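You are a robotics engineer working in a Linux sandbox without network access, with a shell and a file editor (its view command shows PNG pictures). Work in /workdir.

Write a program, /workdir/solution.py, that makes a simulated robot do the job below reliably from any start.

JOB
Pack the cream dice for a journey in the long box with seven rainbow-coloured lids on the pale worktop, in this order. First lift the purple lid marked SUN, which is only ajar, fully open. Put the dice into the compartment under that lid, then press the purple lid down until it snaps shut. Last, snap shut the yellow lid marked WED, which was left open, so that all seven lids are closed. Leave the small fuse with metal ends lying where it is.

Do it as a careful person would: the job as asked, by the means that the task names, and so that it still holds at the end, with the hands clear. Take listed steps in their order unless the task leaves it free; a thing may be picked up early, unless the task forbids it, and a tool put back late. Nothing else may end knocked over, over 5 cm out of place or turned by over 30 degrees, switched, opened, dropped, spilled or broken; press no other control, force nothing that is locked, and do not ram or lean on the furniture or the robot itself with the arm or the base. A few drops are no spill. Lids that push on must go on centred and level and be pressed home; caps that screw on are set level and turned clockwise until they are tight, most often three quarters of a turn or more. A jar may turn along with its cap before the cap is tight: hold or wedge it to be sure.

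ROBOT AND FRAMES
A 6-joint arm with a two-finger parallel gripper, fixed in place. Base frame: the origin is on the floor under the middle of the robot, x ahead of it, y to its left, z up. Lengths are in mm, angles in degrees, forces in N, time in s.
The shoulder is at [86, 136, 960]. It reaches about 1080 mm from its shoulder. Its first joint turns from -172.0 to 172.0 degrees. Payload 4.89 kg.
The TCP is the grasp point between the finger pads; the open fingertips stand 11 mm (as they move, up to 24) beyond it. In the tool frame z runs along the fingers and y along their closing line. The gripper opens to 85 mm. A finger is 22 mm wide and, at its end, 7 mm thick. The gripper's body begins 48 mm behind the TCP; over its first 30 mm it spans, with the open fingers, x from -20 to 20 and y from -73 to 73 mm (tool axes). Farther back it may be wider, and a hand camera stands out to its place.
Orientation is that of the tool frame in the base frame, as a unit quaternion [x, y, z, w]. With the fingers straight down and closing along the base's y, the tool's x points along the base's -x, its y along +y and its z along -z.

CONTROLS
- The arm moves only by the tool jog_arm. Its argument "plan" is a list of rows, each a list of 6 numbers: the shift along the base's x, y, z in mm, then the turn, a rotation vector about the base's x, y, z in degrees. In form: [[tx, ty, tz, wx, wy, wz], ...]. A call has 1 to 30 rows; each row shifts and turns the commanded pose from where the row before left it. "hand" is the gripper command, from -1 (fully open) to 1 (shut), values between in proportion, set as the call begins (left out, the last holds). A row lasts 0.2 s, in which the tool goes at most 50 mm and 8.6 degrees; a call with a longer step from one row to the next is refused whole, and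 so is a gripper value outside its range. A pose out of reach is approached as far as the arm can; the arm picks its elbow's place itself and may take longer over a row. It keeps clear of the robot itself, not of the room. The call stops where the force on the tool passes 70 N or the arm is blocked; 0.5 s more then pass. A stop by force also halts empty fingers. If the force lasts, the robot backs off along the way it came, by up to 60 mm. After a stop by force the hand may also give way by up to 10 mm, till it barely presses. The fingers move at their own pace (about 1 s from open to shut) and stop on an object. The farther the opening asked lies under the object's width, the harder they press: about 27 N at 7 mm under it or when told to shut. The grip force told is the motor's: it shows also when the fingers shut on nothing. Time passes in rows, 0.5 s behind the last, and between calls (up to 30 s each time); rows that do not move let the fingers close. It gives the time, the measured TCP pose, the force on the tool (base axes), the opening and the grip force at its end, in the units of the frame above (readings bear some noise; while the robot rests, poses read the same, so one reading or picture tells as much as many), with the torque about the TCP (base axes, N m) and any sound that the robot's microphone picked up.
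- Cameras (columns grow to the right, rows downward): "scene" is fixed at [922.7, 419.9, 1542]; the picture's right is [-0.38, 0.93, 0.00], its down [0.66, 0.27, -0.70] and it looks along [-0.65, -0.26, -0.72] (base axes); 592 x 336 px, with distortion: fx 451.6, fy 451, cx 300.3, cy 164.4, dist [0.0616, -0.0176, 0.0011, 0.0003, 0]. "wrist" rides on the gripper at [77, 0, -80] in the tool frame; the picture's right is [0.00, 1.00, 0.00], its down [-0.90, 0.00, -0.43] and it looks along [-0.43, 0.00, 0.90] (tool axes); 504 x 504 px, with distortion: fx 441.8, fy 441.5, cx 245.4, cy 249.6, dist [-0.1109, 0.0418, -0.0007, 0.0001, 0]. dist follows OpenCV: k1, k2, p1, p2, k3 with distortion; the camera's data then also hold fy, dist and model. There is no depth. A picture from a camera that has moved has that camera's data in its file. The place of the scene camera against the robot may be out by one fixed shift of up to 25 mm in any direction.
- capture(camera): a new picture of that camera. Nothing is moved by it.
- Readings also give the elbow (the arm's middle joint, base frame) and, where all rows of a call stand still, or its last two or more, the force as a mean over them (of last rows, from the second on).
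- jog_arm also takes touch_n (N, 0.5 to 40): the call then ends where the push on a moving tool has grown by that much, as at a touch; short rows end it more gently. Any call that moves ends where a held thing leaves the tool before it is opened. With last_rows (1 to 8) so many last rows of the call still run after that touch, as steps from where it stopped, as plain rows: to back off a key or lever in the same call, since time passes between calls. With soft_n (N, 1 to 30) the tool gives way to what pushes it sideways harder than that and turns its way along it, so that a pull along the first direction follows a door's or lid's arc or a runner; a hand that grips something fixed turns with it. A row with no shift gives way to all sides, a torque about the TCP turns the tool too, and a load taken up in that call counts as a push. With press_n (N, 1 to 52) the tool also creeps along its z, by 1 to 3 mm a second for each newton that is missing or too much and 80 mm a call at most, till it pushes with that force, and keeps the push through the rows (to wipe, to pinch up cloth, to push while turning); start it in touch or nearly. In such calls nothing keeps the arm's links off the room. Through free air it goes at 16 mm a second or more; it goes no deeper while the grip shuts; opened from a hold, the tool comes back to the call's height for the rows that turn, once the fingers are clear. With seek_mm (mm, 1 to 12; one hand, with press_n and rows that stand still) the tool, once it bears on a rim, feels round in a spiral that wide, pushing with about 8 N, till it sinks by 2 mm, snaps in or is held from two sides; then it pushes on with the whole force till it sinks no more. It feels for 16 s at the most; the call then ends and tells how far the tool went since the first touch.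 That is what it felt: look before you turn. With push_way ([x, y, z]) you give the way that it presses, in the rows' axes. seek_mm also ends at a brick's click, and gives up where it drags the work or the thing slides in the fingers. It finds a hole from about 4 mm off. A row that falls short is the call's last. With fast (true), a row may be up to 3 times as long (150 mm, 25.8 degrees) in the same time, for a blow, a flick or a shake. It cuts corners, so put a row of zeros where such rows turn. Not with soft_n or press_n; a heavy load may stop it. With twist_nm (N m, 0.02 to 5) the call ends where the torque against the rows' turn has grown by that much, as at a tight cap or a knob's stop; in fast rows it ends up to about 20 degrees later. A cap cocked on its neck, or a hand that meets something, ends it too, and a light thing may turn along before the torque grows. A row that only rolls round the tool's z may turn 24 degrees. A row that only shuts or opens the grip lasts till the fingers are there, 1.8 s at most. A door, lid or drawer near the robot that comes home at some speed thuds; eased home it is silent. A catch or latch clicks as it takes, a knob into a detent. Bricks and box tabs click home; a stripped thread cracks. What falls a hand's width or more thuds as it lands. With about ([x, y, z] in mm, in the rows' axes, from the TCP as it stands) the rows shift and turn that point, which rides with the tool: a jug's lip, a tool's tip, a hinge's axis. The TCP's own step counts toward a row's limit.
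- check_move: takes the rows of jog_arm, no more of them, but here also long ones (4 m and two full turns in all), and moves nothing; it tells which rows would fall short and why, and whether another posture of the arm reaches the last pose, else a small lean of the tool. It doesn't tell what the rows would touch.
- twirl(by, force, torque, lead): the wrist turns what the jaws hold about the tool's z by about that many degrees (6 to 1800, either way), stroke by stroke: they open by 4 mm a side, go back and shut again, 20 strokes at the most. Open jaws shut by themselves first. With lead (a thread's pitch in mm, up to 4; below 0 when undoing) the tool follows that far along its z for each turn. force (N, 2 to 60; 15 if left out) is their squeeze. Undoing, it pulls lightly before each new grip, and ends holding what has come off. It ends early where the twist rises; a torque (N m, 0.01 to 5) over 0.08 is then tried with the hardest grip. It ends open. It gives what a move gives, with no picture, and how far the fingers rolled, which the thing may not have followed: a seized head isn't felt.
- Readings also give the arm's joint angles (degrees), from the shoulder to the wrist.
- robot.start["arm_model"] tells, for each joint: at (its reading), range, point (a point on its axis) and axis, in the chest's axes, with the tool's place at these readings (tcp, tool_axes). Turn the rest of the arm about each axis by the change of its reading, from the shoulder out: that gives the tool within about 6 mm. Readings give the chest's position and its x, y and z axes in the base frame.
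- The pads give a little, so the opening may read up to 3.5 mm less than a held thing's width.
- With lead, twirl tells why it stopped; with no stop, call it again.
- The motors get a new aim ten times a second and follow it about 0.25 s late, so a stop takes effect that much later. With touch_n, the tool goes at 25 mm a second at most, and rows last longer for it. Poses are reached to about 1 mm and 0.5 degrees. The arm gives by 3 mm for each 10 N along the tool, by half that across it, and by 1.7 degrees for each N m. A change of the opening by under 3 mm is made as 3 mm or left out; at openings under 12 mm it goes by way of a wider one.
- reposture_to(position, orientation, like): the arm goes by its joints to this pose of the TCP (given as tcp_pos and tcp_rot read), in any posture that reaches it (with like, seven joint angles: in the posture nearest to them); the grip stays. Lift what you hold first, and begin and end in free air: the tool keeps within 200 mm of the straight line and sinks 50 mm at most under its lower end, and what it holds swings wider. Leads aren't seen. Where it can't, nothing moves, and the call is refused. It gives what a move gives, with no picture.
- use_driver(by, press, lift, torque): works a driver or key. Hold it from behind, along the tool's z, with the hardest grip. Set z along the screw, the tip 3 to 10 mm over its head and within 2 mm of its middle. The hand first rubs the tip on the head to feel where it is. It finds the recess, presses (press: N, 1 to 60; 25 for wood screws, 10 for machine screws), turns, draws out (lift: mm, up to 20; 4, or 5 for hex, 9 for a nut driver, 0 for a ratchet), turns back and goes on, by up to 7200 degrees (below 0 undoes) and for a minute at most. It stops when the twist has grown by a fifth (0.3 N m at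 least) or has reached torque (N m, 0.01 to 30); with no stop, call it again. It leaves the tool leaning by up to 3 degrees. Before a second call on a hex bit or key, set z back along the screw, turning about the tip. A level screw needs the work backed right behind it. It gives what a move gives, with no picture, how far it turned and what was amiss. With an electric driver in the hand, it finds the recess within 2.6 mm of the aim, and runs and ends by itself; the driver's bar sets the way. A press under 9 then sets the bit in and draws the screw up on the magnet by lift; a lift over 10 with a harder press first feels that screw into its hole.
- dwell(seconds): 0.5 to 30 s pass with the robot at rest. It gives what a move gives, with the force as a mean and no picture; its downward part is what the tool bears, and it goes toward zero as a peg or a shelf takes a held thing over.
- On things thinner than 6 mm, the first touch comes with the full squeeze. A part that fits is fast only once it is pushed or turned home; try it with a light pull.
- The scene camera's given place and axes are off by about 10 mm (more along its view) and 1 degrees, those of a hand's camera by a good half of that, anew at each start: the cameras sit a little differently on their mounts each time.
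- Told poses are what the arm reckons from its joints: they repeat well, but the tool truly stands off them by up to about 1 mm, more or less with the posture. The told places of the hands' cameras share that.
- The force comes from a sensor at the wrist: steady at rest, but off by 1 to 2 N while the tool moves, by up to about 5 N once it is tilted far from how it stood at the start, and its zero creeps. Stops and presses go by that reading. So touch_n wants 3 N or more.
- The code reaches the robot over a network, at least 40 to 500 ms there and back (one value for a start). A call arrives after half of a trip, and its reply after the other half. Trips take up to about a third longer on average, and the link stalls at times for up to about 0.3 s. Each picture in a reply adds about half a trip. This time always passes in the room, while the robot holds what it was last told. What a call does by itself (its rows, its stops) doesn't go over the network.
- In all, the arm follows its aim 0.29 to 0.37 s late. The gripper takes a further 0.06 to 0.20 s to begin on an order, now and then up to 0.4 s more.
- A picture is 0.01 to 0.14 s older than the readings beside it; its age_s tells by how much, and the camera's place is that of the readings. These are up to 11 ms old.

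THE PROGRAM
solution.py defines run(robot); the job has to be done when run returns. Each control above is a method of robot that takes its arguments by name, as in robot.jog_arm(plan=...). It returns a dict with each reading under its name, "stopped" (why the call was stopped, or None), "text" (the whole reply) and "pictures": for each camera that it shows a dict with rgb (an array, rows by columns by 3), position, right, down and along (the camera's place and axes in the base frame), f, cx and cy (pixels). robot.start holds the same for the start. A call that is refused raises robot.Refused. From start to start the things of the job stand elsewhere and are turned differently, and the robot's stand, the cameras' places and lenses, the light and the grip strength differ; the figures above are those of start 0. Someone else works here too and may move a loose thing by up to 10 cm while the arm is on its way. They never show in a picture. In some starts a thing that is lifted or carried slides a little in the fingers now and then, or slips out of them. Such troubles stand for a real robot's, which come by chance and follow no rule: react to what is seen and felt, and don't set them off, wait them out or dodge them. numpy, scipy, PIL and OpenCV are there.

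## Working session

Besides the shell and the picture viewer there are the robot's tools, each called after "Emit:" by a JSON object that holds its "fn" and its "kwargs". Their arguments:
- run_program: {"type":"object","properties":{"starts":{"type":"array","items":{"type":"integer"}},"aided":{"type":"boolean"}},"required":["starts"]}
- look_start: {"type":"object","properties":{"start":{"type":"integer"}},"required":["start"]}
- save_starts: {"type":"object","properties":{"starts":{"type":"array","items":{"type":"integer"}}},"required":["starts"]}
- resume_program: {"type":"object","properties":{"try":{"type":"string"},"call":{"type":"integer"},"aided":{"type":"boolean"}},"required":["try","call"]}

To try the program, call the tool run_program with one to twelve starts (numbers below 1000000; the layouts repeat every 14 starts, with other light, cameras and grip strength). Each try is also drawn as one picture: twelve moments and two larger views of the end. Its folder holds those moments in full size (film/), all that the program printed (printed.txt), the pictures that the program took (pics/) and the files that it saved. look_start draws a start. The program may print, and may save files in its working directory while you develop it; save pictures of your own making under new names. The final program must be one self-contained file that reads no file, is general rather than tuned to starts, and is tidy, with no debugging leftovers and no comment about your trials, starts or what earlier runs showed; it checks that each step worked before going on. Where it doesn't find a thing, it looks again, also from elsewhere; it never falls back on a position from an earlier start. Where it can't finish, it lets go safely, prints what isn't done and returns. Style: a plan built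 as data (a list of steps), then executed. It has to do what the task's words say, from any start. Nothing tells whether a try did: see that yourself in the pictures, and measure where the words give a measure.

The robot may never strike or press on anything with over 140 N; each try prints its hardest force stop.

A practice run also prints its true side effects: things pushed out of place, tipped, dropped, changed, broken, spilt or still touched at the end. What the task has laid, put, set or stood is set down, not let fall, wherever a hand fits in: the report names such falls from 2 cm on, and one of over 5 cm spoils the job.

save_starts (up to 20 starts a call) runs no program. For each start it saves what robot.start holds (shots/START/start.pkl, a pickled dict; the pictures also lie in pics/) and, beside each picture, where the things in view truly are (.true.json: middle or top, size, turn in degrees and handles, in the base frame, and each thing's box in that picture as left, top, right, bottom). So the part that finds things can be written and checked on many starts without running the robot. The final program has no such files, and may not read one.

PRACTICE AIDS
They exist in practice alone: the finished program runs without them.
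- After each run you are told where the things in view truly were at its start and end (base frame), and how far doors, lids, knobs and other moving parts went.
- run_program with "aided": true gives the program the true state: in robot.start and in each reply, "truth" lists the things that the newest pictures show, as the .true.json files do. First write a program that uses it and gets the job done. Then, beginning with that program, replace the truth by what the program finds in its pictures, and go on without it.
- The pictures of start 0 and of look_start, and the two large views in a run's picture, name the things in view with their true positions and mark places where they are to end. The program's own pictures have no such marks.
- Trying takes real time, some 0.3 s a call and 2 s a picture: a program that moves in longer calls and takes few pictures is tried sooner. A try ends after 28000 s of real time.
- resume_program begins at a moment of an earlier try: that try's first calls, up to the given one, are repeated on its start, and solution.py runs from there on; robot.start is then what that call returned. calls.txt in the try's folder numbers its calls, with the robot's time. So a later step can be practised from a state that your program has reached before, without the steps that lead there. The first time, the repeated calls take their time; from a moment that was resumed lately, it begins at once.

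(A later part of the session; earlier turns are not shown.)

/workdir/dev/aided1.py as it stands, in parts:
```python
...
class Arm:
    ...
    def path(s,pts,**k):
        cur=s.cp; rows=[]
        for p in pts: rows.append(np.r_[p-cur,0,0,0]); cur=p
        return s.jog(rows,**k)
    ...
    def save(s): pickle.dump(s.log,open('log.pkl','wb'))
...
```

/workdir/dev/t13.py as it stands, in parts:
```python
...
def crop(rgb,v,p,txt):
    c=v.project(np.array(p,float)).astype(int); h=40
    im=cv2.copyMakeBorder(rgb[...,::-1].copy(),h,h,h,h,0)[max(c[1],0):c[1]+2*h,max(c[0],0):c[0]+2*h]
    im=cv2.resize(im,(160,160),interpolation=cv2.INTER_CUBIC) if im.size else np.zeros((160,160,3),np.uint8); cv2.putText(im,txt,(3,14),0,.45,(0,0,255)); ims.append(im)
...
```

```bash
cd /workdir; sed -n 780,1140p solution.py
```

```text
                guesses.append(dice)
        return guesses[:2]

    def dice_views(self):
        """Views that may show the dice: where it was last, where the scene camera suggests, then all over."""
        if self.dice_seen is not None:
            yield self.look_at(self.dice_seen, FAR)
        for scene in (self.scene, None):
            for dice in self.dice_guesses(scene or self.see_scene()):
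                yield self.look_at(dice.position, FAR)
        yield self.look_at(self.box.to_base((BOX_MIDDLE, 0, 0)), FAR)
        yield from self.sweep(self.box.origin)

    def locate_dice(self):
        """The dice's pose, borne out by views from two sides."""
        for first in self.dice_views():
            for guess in self.dice_guesses(first):
                views = first, self.look_at(guess.position, FAR, -50)
                on_box = guess.position[2] > self.box.origin[2] + DICE
                dice, likeness = fit_dice(views, guess.position, 5, free_height=on_box)
                if likeness > LIKE_DICE:
                    self.clutter += [(view, clutter(view, self.box)) for view in views]
                    self.dice_seen = dice.position
                    return dice
        raise Trouble("the dice wasn't found")

    def obstacles(self, handled=None):
        """Points on the box's top and on its open lids, but for the lid that is being handled."""
        points = [grid(np.linspace(MON.u - 14, 14, 24), np.linspace(HINGE_V - TAB_END, HINGE_V + 1, 5), [LID_TOP])]
        for lid, angle in self.angles.items():
            if lid is not handled:
                points.append(lid_points(lid, angle, grid((-12, 0, 12), np.linspace(10, TAB_END, 5), [0])))
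        return self.box.to_base(np.vstack(points))

    def risk(self, poses, opening, obstacles, carrying=False):
        """A cost for poses of the hand: out of reach, too near the box or the worktop, or over other things."""
        poses = Pose(*map(np.array, zip(*poses)))
        roll, spare = self.arm.posture(poses)
        strain = max(Arm.SPARE - spare.min(), 0) + max(np.abs(roll).max() - Arm.MOST_ROLL, 0)
        blocks, margins = hand_blocks(opening), BLOCK_MARGINS
        if carrying:
            blocks = np.vstack([blocks, [(self.held - DICE / 2, self.held + DICE / 2)]])
            margins = np.append(margins, 3) + 8
        local = ((obstacles - poses.position[:, None]) @ poses.axes)[:, :, None]
        gaps = np.maximum(blocks[:, 0] - local, local - blocks[:, 1]).max(-1).min((0, 1))
        crowding = np.maximum(margins - gaps, 0).max()
        points = poses.position[:, None] + np.vstack([corners(b) for b in blocks]) @ poses.axes.transpose(0, 2, 1)
        lowness = max(self.box.origin[2] + 50 - points[:, :16, 2].min(), 0)
        points[..., 2] = self.box.origin[2] + 15
        over_things = np.max([sample(things, view.project(points), mode="constant") for view, things in self.clutter], 0)
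        outward = unit((poses.position - self.arm.base) * (1, 1, 0))
        # What shows on the robot's side of the hand is mostly the floor, beyond the worktop's edge.
        over_things *= np.sum((points - poses.position[:, None]) * outward[:, None], -1) > -30
        return 30 * strain + 10 * crowding + 5 * lowness + 150 * over_things.mean(1).max()


# ---------------------------------------------------------------- the steps

def survey(place):
    """Find the box and calibrate the wrist camera on it."""
    views, boxes = [place.locate_box(spread=90)], [place.box]
    for roll, lean in ((-50, 0), (-70, 22), (0, 14), (50, 0), (70, 22), (0, 0), (-20, 10)):
        view = place.look_at(place.box.to_base((-60, 0, LID_TOP)), NEAR, roll, lean)
        box = place.box_in(view, place.box, spread=30)
        if box:
            place.box = box
            views.append(view)
            boxes.append(box)
        if len(views) == 6:
            break
    if len(views) < 4:
        raise Trouble("too few pictures showed the box")
    mount, box, misfit = calibrate(views, boxes)
    if misfit > 1.5:
        raise Trouble("the pictures don't agree on where the box stands")
    place.mount, place.box, place.cast = mount, box, np.median([view.cast for view in views], 0)
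    place.clutter = [(view, clutter(view, box)) for view in views]
    in_scene, likeness = find_box(place.scene, box.origin[2] + np.array([-10, 10]))
    if likeness > LIKE_BOX and in_scene.gap_to(box, BOX_MIDDLE) < 80:
        shift = box.to_base(BOX_MIDDLE * X) - in_scene.to_base(BOX_MIDDLE * X)
        place.scene_mount[:3] += shift @ place.scene.told.axes
        place.scene.remount(place.scene_mount)
    for lid in (SUN, WED):
        angle = lid_angle(views[1:], box, lid)
        if angle is None:
            place.measure_lid(lid)
        else:
            place.angles[lid] = angle


def box_is_known(place):
    return len(place.angles) == 2


def swing_lid(place, lid, end, side, best_lean):
    """Swing a lid to the angle end with the side of the shut fingers, from its top (side 1) or underside (-1)."""
    arm, start = place.arm, place.angles[lid]

    def approach(axes):
        away = side * (lid_points(lid, start, Z) - lid_points(lid, start, 0 * Z))
        away = place.box.axes @ unit(np.maximum(away, (-1, -1, 0)))
        beside = shifted(lid_contact(place.box, lid, start, axes, side), 7 * away)
        return shifted(beside, -45 * axes[:, 2]), beside

    def cost(axes):
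        across, along = np.degrees(np.arcsin([axes[:, 2] @ place.box.v, axes[:, 2] @ place.box.u]))
        poses = [*approach(axes), *(lid_contact(place.box, lid, a, axes, side) for a in np.linspace(start, end, 3))]
        poses.append(shifted(poses[-1], 45 * Z))
        return (place.risk(poses, 0, obstacles) + abs(across - best_lean) + 2 * max(best_lean - 12 - across, 0)
                + abs(along) + abs(arm.posture(poses[0])[0]) / 12)

    obstacles = place.obstacles(handled=lid)
    options = grid(place.box.yaw + np.array([-90, 90]), np.arange(-30, 31, 6), np.arange(-36, 37, 6))
    axes = min((hand_axes(*option) for option in options), key=cost)
    place.rise()
    arm.travel(approach(axes)[0], opening=0)
    place.check_box(place.see(), lid.u)
    arm.move(approach(axes)[0])
    arm.move(approach(axes)[1], touch=LIGHT_TOUCH, step=8)
    place.check_box(place.see(), lid.u)
    arm.settle(approach(axes)[1])
    angles = np.linspace(start, end, int(abs(end - start) / 5) + 2)
    arc = [lid_contact(place.box, lid, angle, axes, side) for angle in angles]
    arm.follow(arm.way_to(arc[0], 4) + arc[1:], touch=15)
    return axes


def open_lid(place, lid):
    if place.angles[lid] < 12:
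        raise Trouble(f"the {lid.name} lid is down too far to get a finger under it")
    swing_lid(place, lid, FULLY_OPEN + 2, side=-1, best_lean=18)


def lid_is_open(place, lid):
    place.measure_lid(lid)
    return place.angles[lid] > FULLY_OPEN - 6


def shut_lid(place, lid):
    """Swing the lid down, then press it home; harder each time that it has to be done again."""
    axes = swing_lid(place, lid, 10, side=1, best_lean=6)
    force = (12, 24, 42)[min(place.presses.get(lid, 0), 2)]
    place.presses[lid] = place.presses.get(lid, 0) + 1
    home = lid_contact(place.box, lid, 0, axes, side=1)
    place.arm.feel_for(shifted(home, -(4 + 0.4 * force) * Z), force)


def lid_is_shut(place, lid):
    views = place.measure_lid(lid)
    return place.angles[lid] < 6 and lid_gap(views, place.box, lid) < MOST_GAP


def pose_over_compartment(place, axes, held, height):
    """The pose that holds the dice over the SUN compartment with its underside at this height."""
    return Pose(place.box.to_base((0, -3, height + DICE / 2)) - axes @ held, axes)


def choose_hold(place, pitches):
    """How to hold the hand over the compartment: (heading against the box, tilt, pitch).

    Best is upright, closing along the box, as the fingers then centre the dice where there is least room.
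    Pitch leaves the dice level; tilt doesn't."""
    def cost(option):
        heading, tilt, pitch = option
        axes = hand_axes(place.box.yaw + heading, tilt, pitch)
        poses = [pose_over_compartment(place, axes, dice_in_grip(pitch), height) for height in (RIM + 1, 40, 65)]
        return (place.risk(poses, DICE + 5, obstacles) + 80 * (heading % 180 == 0) + 4 * abs(tilt)
                + 1.2 * abs(pitch) + abs(place.arm.posture(poses[0])[0]) / 12)

    obstacles = place.obstacles()
    return min(grid((0, 90, 180, 270), np.arange(-16, 17, 4), pitches), key=cost)


def pick_dice(place):
    """Grip the dice squarely; askew or off centre only where the box leaves no room for that."""
    arm = place.arm
    dice = place.locate_dice()
    heading, tilt, pitch = choose_hold(place, np.arange(-36, 37, 6))
    final_roll = arm.posture(Pose(place.box.origin, hand_axes(place.box.yaw + heading, tilt, pitch)))[0]
    obstacles = place.obstacles()

    def grasp(yaw, offset, height):
        axes = hand_axes(yaw, 0, pitch)
        return Pose(dice.position + height * Z - axes @ dice_in_grip(pitch, offset), axes)

    def cost(option):
        face, skew, offset = option
        poses = [grasp(face + skew, offset, height) for height in (0, 25, 50, 75)]
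        roll = arm.posture(poses[0])[0]
        return (place.risk(poses, PICK_OPENING, obstacles) + abs(skew) + 4 * abs(offset)
                + abs(roll) / 12 + abs(roll - final_roll) / 30)

    faces = bearing(dice.axes[:, 0]) + np.arange(0, 360, 90)
    face, skew, offset = min(grid(faces, np.arange(-36, 37, 12), (-7, -3.5, 0, 3.5, 7)), key=cost)
    arm.travel(grasp(face + skew, offset, 75), PICK_OPENING)
    for height in (22, 0, None):
        seen, likeness = fit_dice([place.see()], dice.position, 6)
        if likeness < LIKE_DICE or height is None and np.linalg.norm(seen.position - dice.position) > 4:
            place.no_dice_at.append(dice.position)
            raise Trouble("the dice isn't where it was")
        dice, face = seen, face + wrap(bearing(seen.axes[:, 0]) - face, 90)
        if height is not None:
            arm.move(grasp(face + skew, offset, height), touch=LIGHT_TOUCH, step=8)
    arm.grip(0)
    if not has_dice(place):
        arm.grip(PICK_OPENING)
        raise Trouble("the fingers didn't get the dice")
    place.held, place.picked_from = dice_in_grip(pitch, offset), arm.pose


def has_dice(place):
    return DICE - 5 < place.arm.opening < DICE + 3


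def check_grip(place):
    if not has_dice(place):
        raise Trouble("the dice has slipped out of the fingers")


def carry_dice(place, axes):
    """Carry the dice low, round the open lids and not over the open WED compartment, to over its own."""
    arm, box = place.arm, place.box
    end = pose_over_compartment(place, axes, place.held, CARRY_HEIGHT)
    start = arm.drawn_in(shifted(arm.pose, max(end.position[2] - arm.pose.position[2], 15) * Z))
    over_wed = box.to_base(grid(WED.u + np.array([-8, 8]), (-15, 0, 15), [CARRY_HEIGHT + DICE / 2]))
    obstacles = np.vstack([place.obstacles(), over_wed])

    def route(spots):
        """Poses at these spots of the box's frame; the hand has done its turning by the last of them."""
        points = [start.position] + [end.position + box.axes @ (u, v, 0) for u, v in spots]
        lengths = np.cumsum(np.linalg.norm(np.diff(points, axis=0), axis=1))
        turned = arm.between(start, end, lengths / lengths[-1])
        return [start, *(Pose(point, pose.axes) for point, pose in zip(points[1:], turned)), end], lengths[-1]

    def cost(spots):
        poses, length = route(spots)
        poses = [pose for leg in zip(poses, poses[1:]) for pose in arm.between(*leg, np.linspace(0, 1, 25))]
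        return place.risk(poses, DICE + 4, obstacles, carrying=True) + length / 8

    detours = [()] + [(spot,) for spot in product((-175, -52, 55), (-55, 100))]
    options = [detour + (gate,) for detour in detours for gate in ((0, -50), (-52, 0), (55, 0))]
    for pose in route(min(options, key=cost))[0]:
        arm.move(pose, step=25)
        check_grip(place)


def lower_dice(place, axes):
    """Lower the dice into the compartment till the fingers are just over the box, and let go of it."""
    def room_left():
        pads = arm.pose.position + pad_corners(DICE) @ axes.T
        return pads[:, 2].min() - place.box.origin[2] - (LID_TOP if abs(axes[:, 1] @ place.box.u) > 0.7 else RIM)

    arm = place.arm
    arm.travel(pose_over_compartment(place, axes, place.held, CARRY_HEIGHT))
    for height in (RIM + 10, RIM + 8):
        check_grip(place)
        place.check_box(place.see(), SUN.u)
        over = pose_over_compartment(place, axes, place.held, height)
        arm.move(over, touch=LIGHT_TOUCH, step=6)
    arm.settle(over)
    touched = arm.feel_for(shifted(over, (1 - room_left()) * Z), LIGHT_TOUCH)
    check_grip(place)
    if touched and room_left() > 3:
        put_dice_back(place)
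        raise Trouble("the dice met the rim")
    arm.grip(arm.opening + 5)
    place.held, place.dice_seen = None, place.box.origin


def put_dice_back(place):
    """Set the dice down where it was picked up, if it is in the hand."""
    if place.held is not None:
        place.rise()
        place.arm.travel(shifted(place.picked_from, 30 * Z))
        place.arm.feel_for(shifted(place.picked_from, -2 * Z), LIGHT_TOUCH)
        place.arm.grip(PICK_OPENING)
        place.held = None


def pack_dice(place):
    """Fetch the dice and set it into the compartment, whose lid must still be open."""
    if place.angles[SUN] < FULLY_OPEN - 15:
        put_dice_back(place)
        open_lid(place, SUN)
        return
    to_be_fetched = place.held is None
    if to_be_fetched:
        pick_dice(place)
    heading, tilt, pitch = choose_hold(place, [np.degrees(np.arcsin(place.picked_from.axes[2, 0]))])
    axes = hand_axes(place.box.yaw + heading, tilt, pitch)
    try:
        if to_be_fetched:
            place.check_box_from_afar()
            carry_dice(place, axes)
        lower_dice(place, axes)
    finally:
        if place.held is not None:
            place.arm.grip(0)
            if not has_dice(place):
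                place.held, place.dice_seen = None, np.append(place.arm.pose.position[:2], place.box.origin[2])


def dice_is_packed(place):
    dice, likeness = fit_packed_dice(place.measure_lid(SUN), place.box)
    u, v, z = place.box.to_box(dice.position)
    return place.held is None and likeness > LIKE_DICE and abs(u) < 5 and abs(v) < 13 and z + DICE / 2 < RIM + 4


def withdraw(place):
    """Set the dice back down if it is still held, and take the hand up and away from the box."""
    put_dice_back(place)
    place.rise()
    arm = place.arm
    above = np.append(arm.pose.position[:2], max(place.home.position[2], arm.pose.position[2]))
    arm.move(arm.drawn_in(Pose(above, arm.pose.axes)))


def all_lids_are_shut(place):
    views = place.inspect(BOX_MIDDLE, 3)
    return all(lid_gap(views, place.box, lid) < MOST_GAP for lid in LIDS)


# ---------------------------------------------------------------- the plan

Step = namedtuple("Step", "aim action check arguments tries")
PLAN = [
    Step("find the box and its lids", survey, box_is_known, (), 4),
    Step("lift the SUN lid fully open", open_lid, lid_is_open, (SUN,), 4),
    Step("put the dice into the SUN compartment", pack_dice, dice_is_packed, (), 8),
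    Step("snap the SUN lid shut", shut_lid, lid_is_shut, (SUN,), 4),
    Step("snap the WED lid shut", shut_lid, lid_is_shut, (WED,), 4),
    Step("see that all seven lids are shut", Workplace.rise, all_lids_are_shut, (), 2),
]


def attempt(function, place, *arguments):
    """The function's result; None, with a word on it, where it ran into trouble."""
    try:
        return function(place, *arguments)
    except Trouble as trouble:
        print(f"Trouble: {trouble}.")
        return None


def carry_out(step, place):
    for _ in range(step.tries):
        attempt(step.action, place, *step.arguments)
        if attempt(step.check, place, *step.arguments):
            return True
    return False


def run(robot):
    place = Workplace(robot)
    for index, step in enumerate(PLAN):
        if not carry_out(step, place):
            print("Not done: " + "; ".join(later.aim for later in PLAN[index:]) + ".")
            break
        print(f"Done: {step.aim}.")
    attempt(withdraw, place)
```

```bash
cd /workdir; python3 -m pyflakes solution.py 2>&1 | head; awk 'length > 120 {print FILENAME": "FNR": "length}' solution.py; md5sum solution.py; grep -n "truth\|open(\|pickle" solution.py
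```

```text
python3.13: No module named pyflakes
solution.py: 829: 121
8055e3e8e94a94fd3f547e87a48ef539  solution.py
913:def lid_is_open(place, lid):
```

Emit:
{"fn": "run_program", "kwargs": {"starts": [100,101,102,103,104,105,106]}}

```text
start 100: the program ran to its end; ended at 165 s after 95 calls; force stops 0; side effects: none; picture: runs/015_start100/film.png
truly, at the start (base frame, mm): morning pill box Sunday lid middle [613.0, 351.0, 947.0], turned to 35.0 degrees (shut 0.0, open 125.0); wooden dice middle [329.0, 460.0, 919.0], turned -58.0 degrees; pill box top [610.0, 349.0, 912.0], turned -53.0 degrees; morning pill box Wednesday lid middle [571.0, 449.0, 954.0], turned to 110.0 degrees (shut 0.0, open 125.0); morning pill box Saturday lid middle [594.0, 369.0, 934.0], turned to -0.0 degrees (shut 0.0, open 125.0); morning pill box Friday lid middle [578.0, 390.0, 934.0], turned to -0.0 degrees (shut 0.0, open 125.0); morning pill box Thursday lid middle [562.0, 410.0, 934.0], turned to -0.0 degrees (shut 0.0, open 125.0); morning pill box Tuesday lid middle [531.0, 452.0, 934.0], turned to -0.0 degrees (shut 0.0, open 125.0); morning pill box middle [563.0, 411.0, 921.0], turned -53.0 degrees; morning pill box Monday lid middle [515.0, 473.0, 934.0], turned to -0.0 degrees (shut 0.0, open 125.0); thirteen amp fuse middle [470.0, 530.0, 913.0], turned -90.0 degrees
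truly, at the end (base frame, mm): morning pill box Sunday lid middle [610.0, 349.0, 934.0], turned to -0.0 degrees (shut 0.0, open 125.0); wooden dice middle [607.0, 350.0, 923.0], turned -53.0 degrees; pill box top [611.0, 349.0, 912.0], turned -52.0 degrees; morning pill box Wednesday lid middle [547.0, 431.0, 934.0], turned to -0.0 degrees (shut 0.0, open 125.0); morning pill box Thursday lid middle [563.0, 411.0, 934.0], turned to -0.0 degrees (shut 0.0, open 125.0); morning pill box Friday lid middle [579.0, 390.0, 934.0], turned to -0.0 degrees (shut 0.0, open 125.0); morning pill box Tuesday lid middle [531.0, 452.0, 934.0], turned to -0.0 degrees (shut 0.0, open 125.0); morning pill box Saturday lid middle [595.0, 369.0, 934.0], turned to -0.0 degrees (shut 0.0, open 125.0); morning pill box Monday lid middle [515.0, 472.0, 934.0], turned to -0.0 degrees (shut 0.0, open 125.0); morning pill box middle [564.0, 411.0, 921.0], turned -52.0 degrees; thirteen amp fuse middle [470.0, 530.0, 913.0], turned -90.0 degrees; filter jug funnel middle [470.0, 750.0, 1065.0], turned -90.0 degrees; filter jug middle [470.0, 722.0, 985.0], turned -90.0 degrees; washing-up sponge middle [320.0, 620.0, 926.0]
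truly, parts that move: morning pill box Sunday lid turns from 0 (shut) to 125 (open) degrees: 35 at the start, -0 to 125 on the way, -0 at the end; morning pill box Wednesday lid turns from 0 (shut) to 125 (open) degrees: 110 at the start, -0 to 110.1 on the way, -0 at the end; morning pill box Saturday lid turns from 0 (shut) to 125 (open) degrees: -0 at the start, -0 to -0 on the way, -0 at the end; morning pill box Friday lid turns from 0 (shut) to 125 (open) degrees: -0 at the start, -0 to -0 on the way, -0 at the end; morning pill box Thursday lid turns from 0 (shut) to 125 (open) degrees: -0 at the start, -0 to -0 on the way, -0 at the end; morning pill box Tuesday lid turns from 0 (shut) to 125 (open) degrees: -0 at the start, -0 to -0 on the way, -0 at the end; morning pill box Monday lid turns from 0 (shut) to 125 (open) degrees: -0 at the start, -0 to -0 on the way, -0 at the end; kitchen drawer unit top drawer slides from 0 (shut) to 500 (open) mm: 0 at the start, 0 to 0 on the way, 0 at the end
Done: find the box and its lids.
Done: lift the SUN lid fully open.
Done: put the dice into the SUN compartment.
Done: snap the SUN lid shut.
Done: snap the WED lid shut.
Done: see that all seven lids are shut.

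start 101: the program ran to its end; ended at 200 s after 92 calls; force stops 0; side effects: none; picture: runs/015_start101/film.png
truly, at the start (base frame, mm): morning pill box Sunday lid middle [666.0, 491.0, 947.0], turned to 35.0 degrees (shut 0.0, open 125.0); wooden dice middle [372.0, 587.0, 919.0], turned 29.0 degrees; pill box top [663.0, 491.0, 912.0], turned -94.0 degrees; morning pill box Wednesday lid middle [699.0, 593.0, 954.0], turned to 110.0 degrees (shut 0.0, open 125.0)
truly, at the end (base frame, mm): morning pill box Sunday lid middle [664.0, 492.0, 934.0], turned to -0.0 degrees (shut 0.0, open 125.0); pill box top [665.0, 492.0, 912.0], turned -93.0 degrees; morning pill box Wednesday lid middle [670.0, 596.0, 934.0], turned to -0.0 degrees (shut 0.0, open 125.0); morning pill box Friday lid middle [667.0, 544.0, 934.0], turned to -0.0 degrees (shut 0.0, open 125.0); morning pill box Thursday lid middle [668.0, 570.0, 934.0], turned to -0.0 degrees (shut 0.0, open 125.0); morning pill box Saturday lid middle [665.0, 518.0, 934.0], turned to -0.0 degrees (shut 0.0, open 125.0); morning pill box Tuesday lid middle [671.0, 621.0, 934.0], turned to -0.0 degrees (shut 0.0, open 125.0); morning pill box Monday lid middle [673.0, 647.0, 934.0], turned to -0.0 degrees (shut 0.0, open 125.0); morning pill box middle [669.0, 570.0, 921.0], turned -93.0 degrees; filter jug funnel middle [470.0, 800.0, 1065.0], turned -90.0 degrees; thirteen amp fuse middle [470.0, 580.0, 913.0], turned -90.0 degrees; filter jug middle [470.0, 772.0, 985.0], turned -90.0 degrees; kettle lid middle [955.0, 766.0, 1125.0], turned to -0.0 degrees (shut 0.0, open 82.0); kettle middle [946.0, 792.0, 1024.0], turned 110.0 degrees
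truly, parts that move: morning pill box Sunday lid turns from 0 (shut) to 125 (open) degrees: 35 at the start, -0 to 125 on the way, -0 at the end; morning pill box Wednesday lid turns from 0 (shut) to 125 (open) degrees: 110 at the start, -0 to 110.1 on the way, -0 at the end; morning pill box Saturday lid turns from 0 (shut) to 125 (open) degrees: -0 at the start, -0 to -0 on the way, -0 at the end; morning pill box Friday lid turns from 0 (shut) to 125 (open) degrees: -0 at the start, -0 to -0 on the way, -0 at the end; morning pill box Thursday lid turns from 0 (shut) to 125 (open) degrees: -0 at the start, -0 to -0 on the way, -0 at the end; morning pill box Tuesday lid turns from 0 (shut) to 125 (open) degrees: -0 at the start, -0 to -0 on the way, -0 at the end; morning pill box Monday lid turns from 0 (shut) to 125 (open) degrees: -0 at the start, -0 to -0 on the way, -0 at the end; kettle lid turns from 0 (shut) to 82 (open) degrees: -0 at the start, -0 to -0 on the way, -0 at the end
Done: find the box and its lids.
Done: lift the SUN lid fully open.
Done: put the dice into the SUN compartment.
Done: snap the SUN lid shut.
Done: snap the WED lid shut.
Done: see that all seven lids are shut.

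start 102: the program ran to its end; ended at 195 s after 94 calls; force stops 0; side effects: none; picture: runs/015_start102/film.png
truly, at the start (base frame, mm): morning pill box Sunday lid middle [689.0, 424.0, 947.0], turned to 35.0 degrees (shut 0.0, open 125.0); wooden dice middle [404.0, 558.0, 919.0], turned 137.0 degrees; pill box top [690.0, 421.0, 912.0], turned 22.0 degrees; morning pill box Wednesday lid middle [583.0, 409.0, 954.0], turned to 110.0 degrees (shut 0.0, open 125.0); morning pill box Monday lid middle [546.0, 362.0, 934.0], turned to -0.0 degrees (shut 0.0, open 125.0); morning pill box Tuesday lid middle [570.0, 372.0, 934.0], turned to -0.0 degrees (shut 0.0, open 125.0); morning pill box Thursday lid middle [618.0, 391.0, 934.0], turned to -0.0 degrees (shut 0.0, open 125.0); morning pill box middle [618.0, 392.0, 921.0], turned 22.0 degrees; morning pill box Friday lid middle [643.0, 401.0, 934.0], turned to -0.0 degrees (shut 0.0, open 125.0); thirteen amp fuse middle [520.0, 530.0, 913.0], turned -90.0 degrees; morning pill box Saturday lid middle [667.0, 410.0, 934.0], turned to -0.0 degrees (shut 0.0, open 125.0); washing-up sponge middle [370.0, 620.0, 926.0]
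truly, at the end (base frame, mm): morning pill box Sunday lid middle [690.0, 422.0, 934.0], turned to -0.0 degrees (shut 0.0, open 125.0); pill box top [690.0, 423.0, 912.0], turned 23.0 degrees; morning pill box Wednesday lid middle [594.0, 382.0, 934.0], turned to -0.0 degrees (shut 0.0, open 125.0); morning pill box Tuesday lid middle [570.0, 372.0, 934.0], turned to -0.0 degrees (shut 0.0, open 125.0); morning pill box Thursday lid middle [618.0, 392.0, 934.0], turned to -0.0 degrees (shut 0.0, open 125.0); morning pill box Monday lid middle [546.0, 362.0, 934.0], turned to -0.0 degrees (shut 0.0, open 125.0); morning pill box Friday lid middle [642.0, 402.0, 934.0], turned to -0.0 degrees (shut 0.0, open 125.0); morning pill box Saturday lid middle [666.0, 412.0, 934.0], turned to -0.0 degrees (shut 0.0, open 125.0); morning pill box middle [618.0, 393.0, 921.0], turned 23.0 degrees; thirteen amp fuse middle [520.0, 530.0, 913.0], turned -90.0 degrees; washing-up sponge middle [370.0, 620.0, 926.0]; filter jug middle [520.0, 722.0, 985.0], turned -90.0 degrees; kitchen drawer unit top drawer middle [570.0, 569.0, 772.0], slid to 0.0 (shut 0.0, open 500.0)
truly, parts that move: morning pill box Sunday lid turns from 0 (shut) to 125 (open) degrees: 35 at the start, -0 to 125 on the way, -0 at the end; morning pill box Wednesday lid turns from 0 (shut) to 125 (open) degrees: 110 at the start, -0 to 110.1 on the way, -0 at the end; morning pill box Monday lid turns from 0 (shut) to 125 (open) degrees: -0 at the start, -0 to -0 on the way, -0 at the end; morning pill box Tuesday lid turns from 0 (shut) to 125 (open) degrees: -0 at the start, -0 to -0 on the way, -0 at the end; morning pill box Thursday lid turns from 0 (shut) to 125 (open) degrees: -0 at the start, -0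 to -0 on the way, -0 at the end; morning pill box Friday lid turns from 0 (shut) to 125 (open) degrees: -0 at the start, -0 to -0 on the way, -0 at the end; morning pill box Saturday lid turns from 0 (shut) to 125 (open) degrees: -0 at the start, -0 to -0 on the way, -0 at the end; kitchen drawer unit top drawer slides from 0 (shut) to 500 (open) mm: 0 at the start, 0 to 0 on the way, 0 at the end
Done: find the box and its lids.
Done: lift the SUN lid fully open.
Done: put the dice into the SUN compartment.
Done: snap the SUN lid shut.
Done: snap the WED lid shut.
Done: see that all seven lids are shut.

start 103: the program ran to its end; ended at 161 s after 89 calls; force stops 0; side effects: none; picture: runs/015_start103/film.png
truly, at the start (base frame, mm): morning pill box Sunday lid middle [746.0, 477.0, 947.0], turned to 35.0 degrees (shut 0.0, open 125.0); wooden dice middle [396.0, 390.0, 919.0], turned 172.0 degrees; pill box top [743.0, 475.0, 912.0], turned -57.0 degrees; morning pill box Wednesday lid middle [711.0, 579.0, 954.0], turned to 110.0 degrees (shut 0.0, open 125.0); washing-up sponge middle [270.0, 620.0, 926.0]; thirteen amp fuse middle [420.0, 530.0, 913.0], turned -90.0 degrees; washing-up liquid middle [245.0, 730.0, 1022.0], turned -90.0 degrees; filter jug funnel middle [420.0, 750.0, 1065.0], turned -90.0 degrees; filter jug middle [420.0, 722.0, 985.0], turned -90.0 degrees
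truly, at the end (base frame, mm): morning pill box Sunday lid middle [743.0, 475.0, 934.0], turned to -0.0 degrees (shut 0.0, open 125.0); pill box top [744.0, 476.0, 912.0], turned -57.0 degrees; morning pill box Wednesday lid middle [687.0, 562.0, 934.0], turned to -0.0 degrees (shut 0.0, open 125.0); morning pill box Thursday lid middle [701.0, 541.0, 934.0], turned to -0.0 degrees (shut 0.0, open 125.0); morning pill box Friday lid middle [715.0, 519.0, 934.0], turned to -0.0 degrees (shut 0.0, open 125.0); morning pill box Tuesday lid middle [672.0, 584.0, 934.0], turned to -0.0 degrees (shut 0.0, open 125.0); morning pill box Saturday lid middle [729.0, 497.0, 934.0], turned to -0.0 degrees (shut 0.0, open 125.0); morning pill box Monday lid middle [658.0, 606.0, 934.0], turned to -0.0 degrees (shut 0.0, open 125.0); morning pill box middle [702.0, 541.0, 921.0], turned -57.0 degrees; kettle lid middle [904.0, 716.0, 1125.0], turned to -0.0 degrees (shut 0.0, open 82.0); filter jug funnel middle [420.0, 750.0, 1065.0], turned -90.0 degrees; kettle middle [895.0, 743.0, 1024.0], turned 110.0 degrees; thirteen amp fuse middle [420.0, 530.0, 913.0], turned -90.0 degrees; filter jug middle [420.0, 722.0, 985.0], turned -90.0 degrees; kettle base middle [906.0, 713.0, 921.0], turned 110.0 degrees
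truly, parts that move: morning pill box Sunday lid turns from 0 (shut) to 125 (open) degrees: 35 at the start, -0 to 125 on the way, -0 at the end; morning pill box Wednesday lid turns from 0 (shut) to 125 (open) degrees: 110 at the start, -0 to 110.1 on the way, -0 at the end; morning pill box Thursday lid turns from 0 (shut) to 125 (open) degrees: -0 at the start, -0 to -0 on the way, -0 at the end; morning pill box Friday lid turns from 0 (shut) to 125 (open) degrees: -0 at the start, -0 to -0 on the way, -0 at the end; morning pill box Tuesday lid turns from 0 (shut) to 125 (open) degrees: -0 at the start, -0 to -0 on the way, -0 at the end; morning pill box Saturday lid turns from 0 (shut) to 125 (open) degrees: -0 at the start, -0 to -0 on the way, -0 at the end; morning pill box Monday lid turns from 0 (shut) to 125 (open) degrees: -0 at the start, -0 to -0 on the way, -0 at the end; kettle lid turns from 0 (shut) to 82 (open) degrees: -0 at the start, -0 to -0 on the way, -0 at the end
Done: find the box and its lids.
Done: lift the SUN lid fully open.
Done: put the dice into the SUN compartment.
Done: snap the SUN lid shut.
Done: snap the WED lid shut.
Done: see that all seven lids are shut.

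start 104: the program ran to its end; ended at 213 s after 89 calls; force stops 0; side effects: none; picture: runs/015_start104/film.png
truly, at the start (base frame, mm): morning pill box Sunday lid middle [720.0, 368.0, 947.0], turned to 35.0 degrees (shut 0.0, open 125.0); wooden dice middle [421.0, 393.0, 919.0], turned -84.0 degrees; pill box top [720.0, 365.0, 912.0], turned 8.0 degrees; morning pill box Wednesday lid middle [613.0, 379.0, 954.0], turned to 110.0 degrees (shut 0.0, open 125.0); morning pill box Monday lid middle [566.0, 342.0, 934.0], turned to -0.0 degrees (shut 0.0, open 125.0); morning pill box Tuesday lid middle [592.0, 346.0, 934.0], turned to -0.0 degrees (shut 0.0, open 125.0)
truly, at the end (base frame, mm): morning pill box Sunday lid middle [720.0, 365.0, 934.0], turned to -0.0 degrees (shut 0.0, open 125.0); pill box top [720.0, 366.0, 912.0], turned 9.0 degrees; morning pill box Wednesday lid middle [618.0, 350.0, 934.0], turned to -0.0 degrees (shut 0.0, open 125.0); morning pill box Tuesday lid middle [592.0, 346.0, 934.0], turned to -0.0 degrees (shut 0.0, open 125.0); morning pill box Thursday lid middle [643.0, 354.0, 934.0], turned to -0.0 degrees (shut 0.0, open 125.0); morning pill box Monday lid middle [566.0, 342.0, 934.0], turned to -0.0 degrees (shut 0.0, open 125.0); morning pill box Friday lid middle [669.0, 358.0, 934.0], turned to -0.0 degrees (shut 0.0, open 125.0); morning pill box Saturday lid middle [695.0, 362.0, 934.0], turned to -0.0 degrees (shut 0.0, open 125.0); morning pill box middle [643.0, 355.0, 921.0], turned 9.0 degrees; thirteen amp fuse middle [520.0, 530.0, 913.0], turned -90.0 degrees; filter jug funnel middle [520.0, 750.0, 1065.0], turned -90.0 degrees
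truly, parts that move: morning pill box Sunday lid turns from 0 (shut) to 125 (open) degrees: 35 at the start, -0 to 125 on the way, -0 at the end; morning pill box Wednesday lid turns from 0 (shut) to 125 (open) degrees: 110 at the start, -0 to 110.1 on the way, -0 at the end; morning pill box Monday lid turns from 0 (shut) to 125 (open) degrees: -0 at the start, -0 to -0 on the way, -0 at the end; morning pill box Tuesday lid turns from 0 (shut) to 125 (open) degrees: -0 at the start, -0 to -0 on the way, -0 at the end; morning pill box Thursday lid turns from 0 (shut) to 125 (open) degrees: -0 at the start, -0 to -0 on the way, -0 at the end; morning pill box Friday lid turns from 0 (shut) to 125 (open) degrees: -0 at the start, -0 to -0 on the way, -0 at the end; morning pill box Saturday lid turns from 0 (shut) to 125 (open) degrees: -0 at the start, -0 to -0 on the way, -0 at the end; kitchen drawer unit top drawer slides from 0 (shut) to 500 (open) mm: 0 at the start, 0 to 0 on the way, 0 at the end
Done: find the box and its lids.
Done: lift the SUN lid fully open.
Done: put the dice into the SUN compartment.
Done: snap the SUN lid shut.
Done: snap the WED lid shut.
Done: see that all seven lids are shut.

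start 105: the program ran to its end; ended at 172 s after 100 calls; force stops 0; side effects: none; picture: runs/015_start105/film.png
truly, at the start (base frame, mm): morning pill box Sunday lid middle [673.0, 353.0, 947.0], turned to 35.0 degrees (shut 0.0, open 125.0); wooden dice middle [525.0, 498.0, 919.0], turned -123.0 degrees; pill box top [672.0, 350.0, 912.0], turned -22.0 degrees; morning pill box Wednesday lid middle [587.0, 417.0, 954.0], turned to 110.0 degrees (shut 0.0, open 125.0)
truly, at the end (base frame, mm): morning pill box Sunday lid middle [672.0, 350.0, 934.0], turned to -0.0 degrees (shut 0.0, open 125.0); wooden dice middle [672.0, 352.0, 923.0], turned -110.0 degrees; pill box top [673.0, 351.0, 912.0], turned -22.0 degrees; morning pill box Wednesday lid middle [576.0, 389.0, 934.0], turned to -0.0 degrees (shut 0.0, open 125.0); morning pill box Thursday lid middle [600.0, 380.0, 934.0], turned to -0.0 degrees (shut 0.0, open 125.0); morning pill box Tuesday lid middle [552.0, 399.0, 934.0], turned to -0.0 degrees (shut 0.0, open 125.0); morning pill box Friday lid middle [624.0, 370.0, 934.0], turned to -0.0 degrees (shut 0.0, open 125.0); morning pill box Monday lid middle [528.0, 409.0, 934.0], turned to -0.0 degrees (shut 0.0, open 125.0); morning pill box Saturday lid middle [648.0, 360.0, 934.0], turned to -0.0 degrees (shut 0.0, open 125.0); morning pill box middle [600.0, 380.0, 921.0], turned -22.0 degrees; thirteen amp fuse middle [470.0, 530.0, 913.0], turned -90.0 degrees; filter jug funnel middle [470.0, 750.0, 1065.0], turned -90.0 degrees; filter jug middle [470.0, 722.0, 985.0], turned -90.0 degrees; washing-up sponge middle [320.0, 620.0, 926.0]
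truly, parts that move: morning pill box Sunday lid turns from 0 (shut) to 125 (open) degrees: 35 at the start, -0 to 125 on the way, -0 at the end; morning pill box Wednesday lid turns from 0 (shut) to 125 (open) degrees: 110 at the start, -0 to 110.1 on the way, -0 at the end; morning pill box Tuesday lid turns from 0 (shut) to 125 (open) degrees: -0 at the start, -0 to -0 on the way, -0 at the end; morning pill box Monday lid turns from 0 (shut) to 125 (open) degrees: -0 at the start, -0 to -0 on the way, -0 at the end; morning pill box Thursday lid turns from 0 (shut) to 125 (open) degrees: -0 at the start, -0 to -0 on the way, -0 at the end; morning pill box Friday lid turns from 0 (shut) to 125 (open) degrees: -0 at the start, -0 to -0 on the way, -0 at the end; morning pill box Saturday lid turns from 0 (shut) to 125 (open) degrees: -0 at the start, -0 to -0 on the way, -0 at the end; kitchen drawer unit top drawer slides from 0 (shut) to 500 (open) mm: 0 at the start, 0 to 0 on the way, 0 at the end
Done: find the box and its lids.
Done: lift the SUN lid fully open.
Done: put the dice into the SUN compartment.
Done: snap the SUN lid shut.
Done: snap the WED lid shut.
Done: see that all seven lids are shut.

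start 106: the program ran to its end; ended at 172 s after 92 calls; force stops 0; side effects: none; picture: runs/015_start106/film.png
truly, at the start (base frame, mm): morning pill box Sunday lid middle [626.0, 529.0, 947.0], turned to 35.0 degrees (shut 0.0, open 125.0); wooden dice middle [367.0, 490.0, 919.0], turned -13.0 degrees; pill box top [629.0, 531.0, 912.0], turned 126.0 degrees; morning pill box Wednesday lid middle [667.0, 430.0, 954.0], turned to 110.0 degrees (shut 0.0, open 125.0); washing-up sponge middle [370.0, 670.0, 926.0]; thirteen amp fuse middle [520.0, 580.0, 913.0], turned -90.0 degrees; washing-up liquid middle [345.0, 780.0, 1022.0], turned -90.0 degrees; morning pill box Saturday lid middle [645.0, 510.0, 934.0], turned to -0.0 degrees (shut 0.0, open 125.0); morning pill box Friday lid middle [660.0, 490.0, 934.0], turned to -0.0 degrees (shut 0.0, open 125.0)
truly, at the end (base frame, mm): morning pill box Sunday lid middle [628.0, 530.0, 934.0], turned to -0.0 degrees (shut 0.0, open 125.0); pill box top [627.0, 530.0, 912.0], turned 127.0 degrees; morning pill box Wednesday lid middle [690.0, 447.0, 934.0], turned to -0.0 degrees (shut 0.0, open 125.0); morning pill box Thursday lid middle [675.0, 468.0, 934.0], turned to -0.0 degrees (shut 0.0, open 125.0); morning pill box Friday lid middle [659.0, 489.0, 934.0], turned to -0.0 degrees (shut 0.0, open 125.0); morning pill box Saturday lid middle [643.0, 510.0, 934.0], turned to -0.0 degrees (shut 0.0, open 125.0); morning pill box Tuesday lid middle [706.0, 427.0, 934.0], turned to -0.0 degrees (shut 0.0, open 125.0); morning pill box Monday lid middle [722.0, 406.0, 934.0], turned to -0.0 degrees (shut 0.0, open 125.0); morning pill box middle [674.0, 468.0, 921.0], turned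 127.0 degrees; thirteen amp fuse middle [520.0, 580.0, 913.0], turned -90.0 degrees; filter jug funnel middle [520.0, 800.0, 1065.0], turned -90.0 degrees; filter jug middle [520.0, 772.0, 985.0], turned -90.0 degrees; washing-up sponge middle [370.0, 670.0, 926.0]
truly, parts that move: morning pill box Sunday lid turns from 0 (shut) to 125 (open) degrees: 35 at the start, -0 to 125 on the way, -0 at the end; morning pill box Wednesday lid turns from 0 (shut) to 125 (open) degrees: 110 at the start, -0 to 110.1 on the way, -0 at the end; morning pill box Saturday lid turns from 0 (shut) to 125 (open) degrees: -0 at the start, -0 to -0 on the way, -0 at the end; morning pill box Friday lid turns from 0 (shut) to 125 (open) degrees: -0 at the start, -0 to -0 on the way, -0 at the end; morning pill box Thursday lid turns from 0 (shut) to 125 (open) degrees: -0 at the start, -0 to -0 on the way, -0 at the end; morning pill box Tuesday lid turns from 0 (shut) to 125 (open) degrees: -0 at the start, -0 to -0 on the way, -0 at the end; morning pill box Monday lid turns from 0 (shut) to 125 (open) degrees: -0 at the start, -0 to -0 on the way, -0 at the end; kitchen drawer unit top drawer slides from 0 (shut) to 500 (open) mm: 0 at the start, 0 to 0 on the way, 0 at the end
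Done: find the box and its lids.
Done: lift the SUN lid fully open.
Done: put the dice into the SUN compartment.
Done: snap the SUN lid shut.
Done: snap the WED lid shut.
Done: see that all seven lids are shut.
```

```bash
cd /workdir; md5sum solution.py; ls runs | tail -8; ls runs/015_start101 runs/015_start101/pics runs/015_start101/film; cat runs/015_start101/calls.txt | cut -c1-150 | sed -n 1,100p; sed -n 829p solution.py
```

```text
8055e3e8e94a94fd3f547e87a48ef539  solution.py
014_start4
015_start100
015_start101
015_start102
015_start103
015_start104
015_start105
015_start106
runs/015_start101:
calls.txt
film
film.png
pics
printed.txt
solution.py

runs/015_start101/film:
00_0s.png
01_22s.png
02_34s.png
03_55s.png
04_67s.png
05_87s.png
06_96s.png
07_116s.png
08_132s.png
09_158s.png
10_179s.png
11_200s.png

runs/015_start101/pics:
000_scene.json
000_scene.png
000_wrist.json
000_wrist.png
004_wrist.json
004_wrist.png
008_wrist.json
008_wrist.png
010_wrist.json
010_wrist.png
013_wrist.json
013_wrist.png
015_wrist.json
015_wrist.png
018_wrist.json
018_wrist.png
020_wrist.json
020_wrist.png
024_wrist.json
024_wrist.png
034_wrist.json
034_wrist.png
037_wrist.json
037_wrist.png
041_wrist.json
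041_wrist.png
043_wrist.json
043_wrist.png
047_wrist.json
047_wrist.png
050_wrist.json
050_wrist.png
052_wrist.json
052_wrist.png
055_scene.json
055_scene.png
061_wrist.json
061_wrist.png
064_wrist.json
064_wrist.png
073_wrist.json
073_wrist.png
075_wrist.json
075_wrist.png
078_wrist.json
078_wrist.png
081_wrist.json
081_wrist.png
092_wrist.json
092_wrist.png
094_wrist.json
094_wrist.png
097_wrist.json
097_wrist.png
100_wrist.json
100_wrist.png
106_wrist.json
106_wrist.png
109_wrist.json
109_wrist.png
112_wrist.json
112_wrist.png
114_wrist.json
114_wrist.png
116_wrist.json
116_wrist.png
1 1.6 s jog_arm
2 6.1 s jog_arm
3 6.5 s capture
4 10.1 s jog_arm
5 13.0 s jog_arm
6 13.5 s capture
7 16.5 s jog_arm
8 16.9 s capture
9 21.5 s jog_arm
10 21.9 s capture
11 25.6 s jog_arm
12 26.2 s capture
13 29.1 s jog_arm
14 29.6 s capture
15 33.9 s jog_arm
16 34.3 s capture
17 35.9 s jog_arm
18 39.2 s jog_arm
19 39.6 s capture
20 41.2 s jog_arm
21 42.5 s jog_arm
22 43.8 s jog_arm
23 49.3 s jog_arm
24 51.1 s jog_arm
25 55.2 s jog_arm
26 55.6 s capture
27 60.2 s jog_arm
28 60.6 s capture
29 63.8 s jog_arm
30 67.5 s jog_arm
31 67.9 s capture
32 71.6 s jog_arm
33 72.0 s capture
34 75.1 s jog_arm
35 77.4 s jog_arm
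36 77.8 s capture
37 81.7 s jog_arm
38 82.1 s capture
39 84.7 s jog_arm
40 85.1 s capture
41 87.4 s jog_arm
42 87.8 s capture
43 90.3 s jog_arm
44 96.3 s jog_arm
45 98.0 s jog_arm
46 99.3 s jog_arm
47 99.7 s capture
48 101.7 s jog_arm
49 102.1 s capture
50 103.7 s jog_arm
51 105.0 s jog_arm
52 107.5 s jog_arm
53 109.7 s jog_arm
54 111.8 s jog_arm
55 115.8 s jog_arm
56 116.2 s capture
57 120.6 s jog_arm
58 121.0 s capture
59 124.5 s jog_arm
60 124.9 s capture
61 126.5 s jog_arm
62 129.8 s jog_arm
63 130.2 s capture
64 131.8 s jog_arm
65 133.0 s jog_arm
66 134.3 s jog_arm
67 140.7 s jog_arm
68 143.3 s jog_arm
69 145.4 s jog_arm
70 149.6 s jog_arm
71 150.0 s capture
72 154.6 s jog_arm
73 155.0 s capture
74 157.8 s jog_arm
75 158.2 s capture
76 159.8 s jog_arm
77 163.0 s jog_arm
78 163.4 s capture
79 169.4 s jog_arm
80 172.1 s jog_arm
81 174.2 s jog_arm
82 178.3 s jog_arm
83 178.7 s capture
84 183.3 s jog_arm
85 183.7 s capture
86 188.4 s jog_arm
87 188.8 s capture
88 193.4 s jog_arm
89 193.9 s capture
90 196.9 s jog_arm
91 197.3 s capture
92 200.2 s jog_arm
        over_things = np.max([sample(things, view.project(points), mode="constant") for view, things in self.clutter], 0)
```

View /workdir/runs/015_start101/film.png

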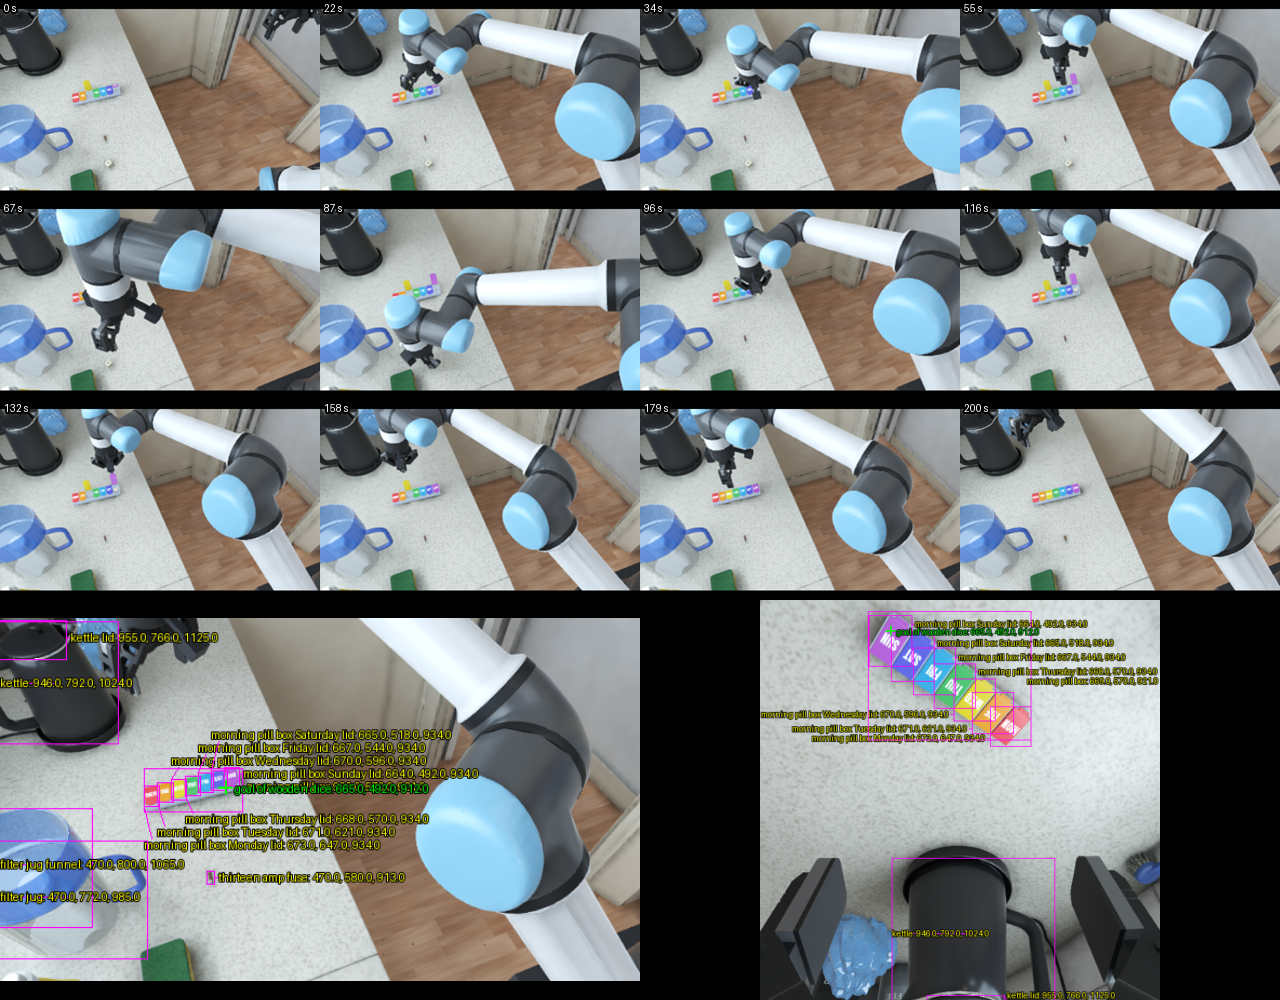

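```bash
cd /workdir; cat > dev/packed.py <<'EOF'
"""Montage: for each try of the given runs, the wrist picture after the dice was let go, and the last one."""
import sys, glob, os
from PIL import Image, ImageDraw
rows = []
for run in sys.argv[1:]:
    for d in sorted(glob.glob(f"runs/{run}_start*"), key=lambda s: int(s.split("start")[-1])):
        pics = sorted(glob.glob(d + "/pics/*.png"))
        scenes = [i for i, p in enumerate(pics) if "scene" in p]
        after = pics[scenes[-1] + 1:]
        rows.append((os.path.basename(d), after[2], after[3], pics[-3]))
W = 250
cols = 2
m = Image.new("RGB", (W * 3 * cols, W * ((len(rows) + cols - 1) // cols)))
for k, (name, *ps) in enumerate(rows):
    for j, p in enumerate(ps):
        im = Image.open(p).convert("RGB").crop((82, 60, 422, 400)).resize((W, W), Image.LANCZOS)
        ImageDraw.Draw(im).text((3, 3), name + " " + os.path.basename(p)[:3], fill=(255, 0, 0))
        m.paste(im, (W * (3 * (k % cols) + j), W * (k // cols)))
m.save("/tmp/packed.png")
EOF
python3 dev/packed.py 015
```

```text
(no output)
```

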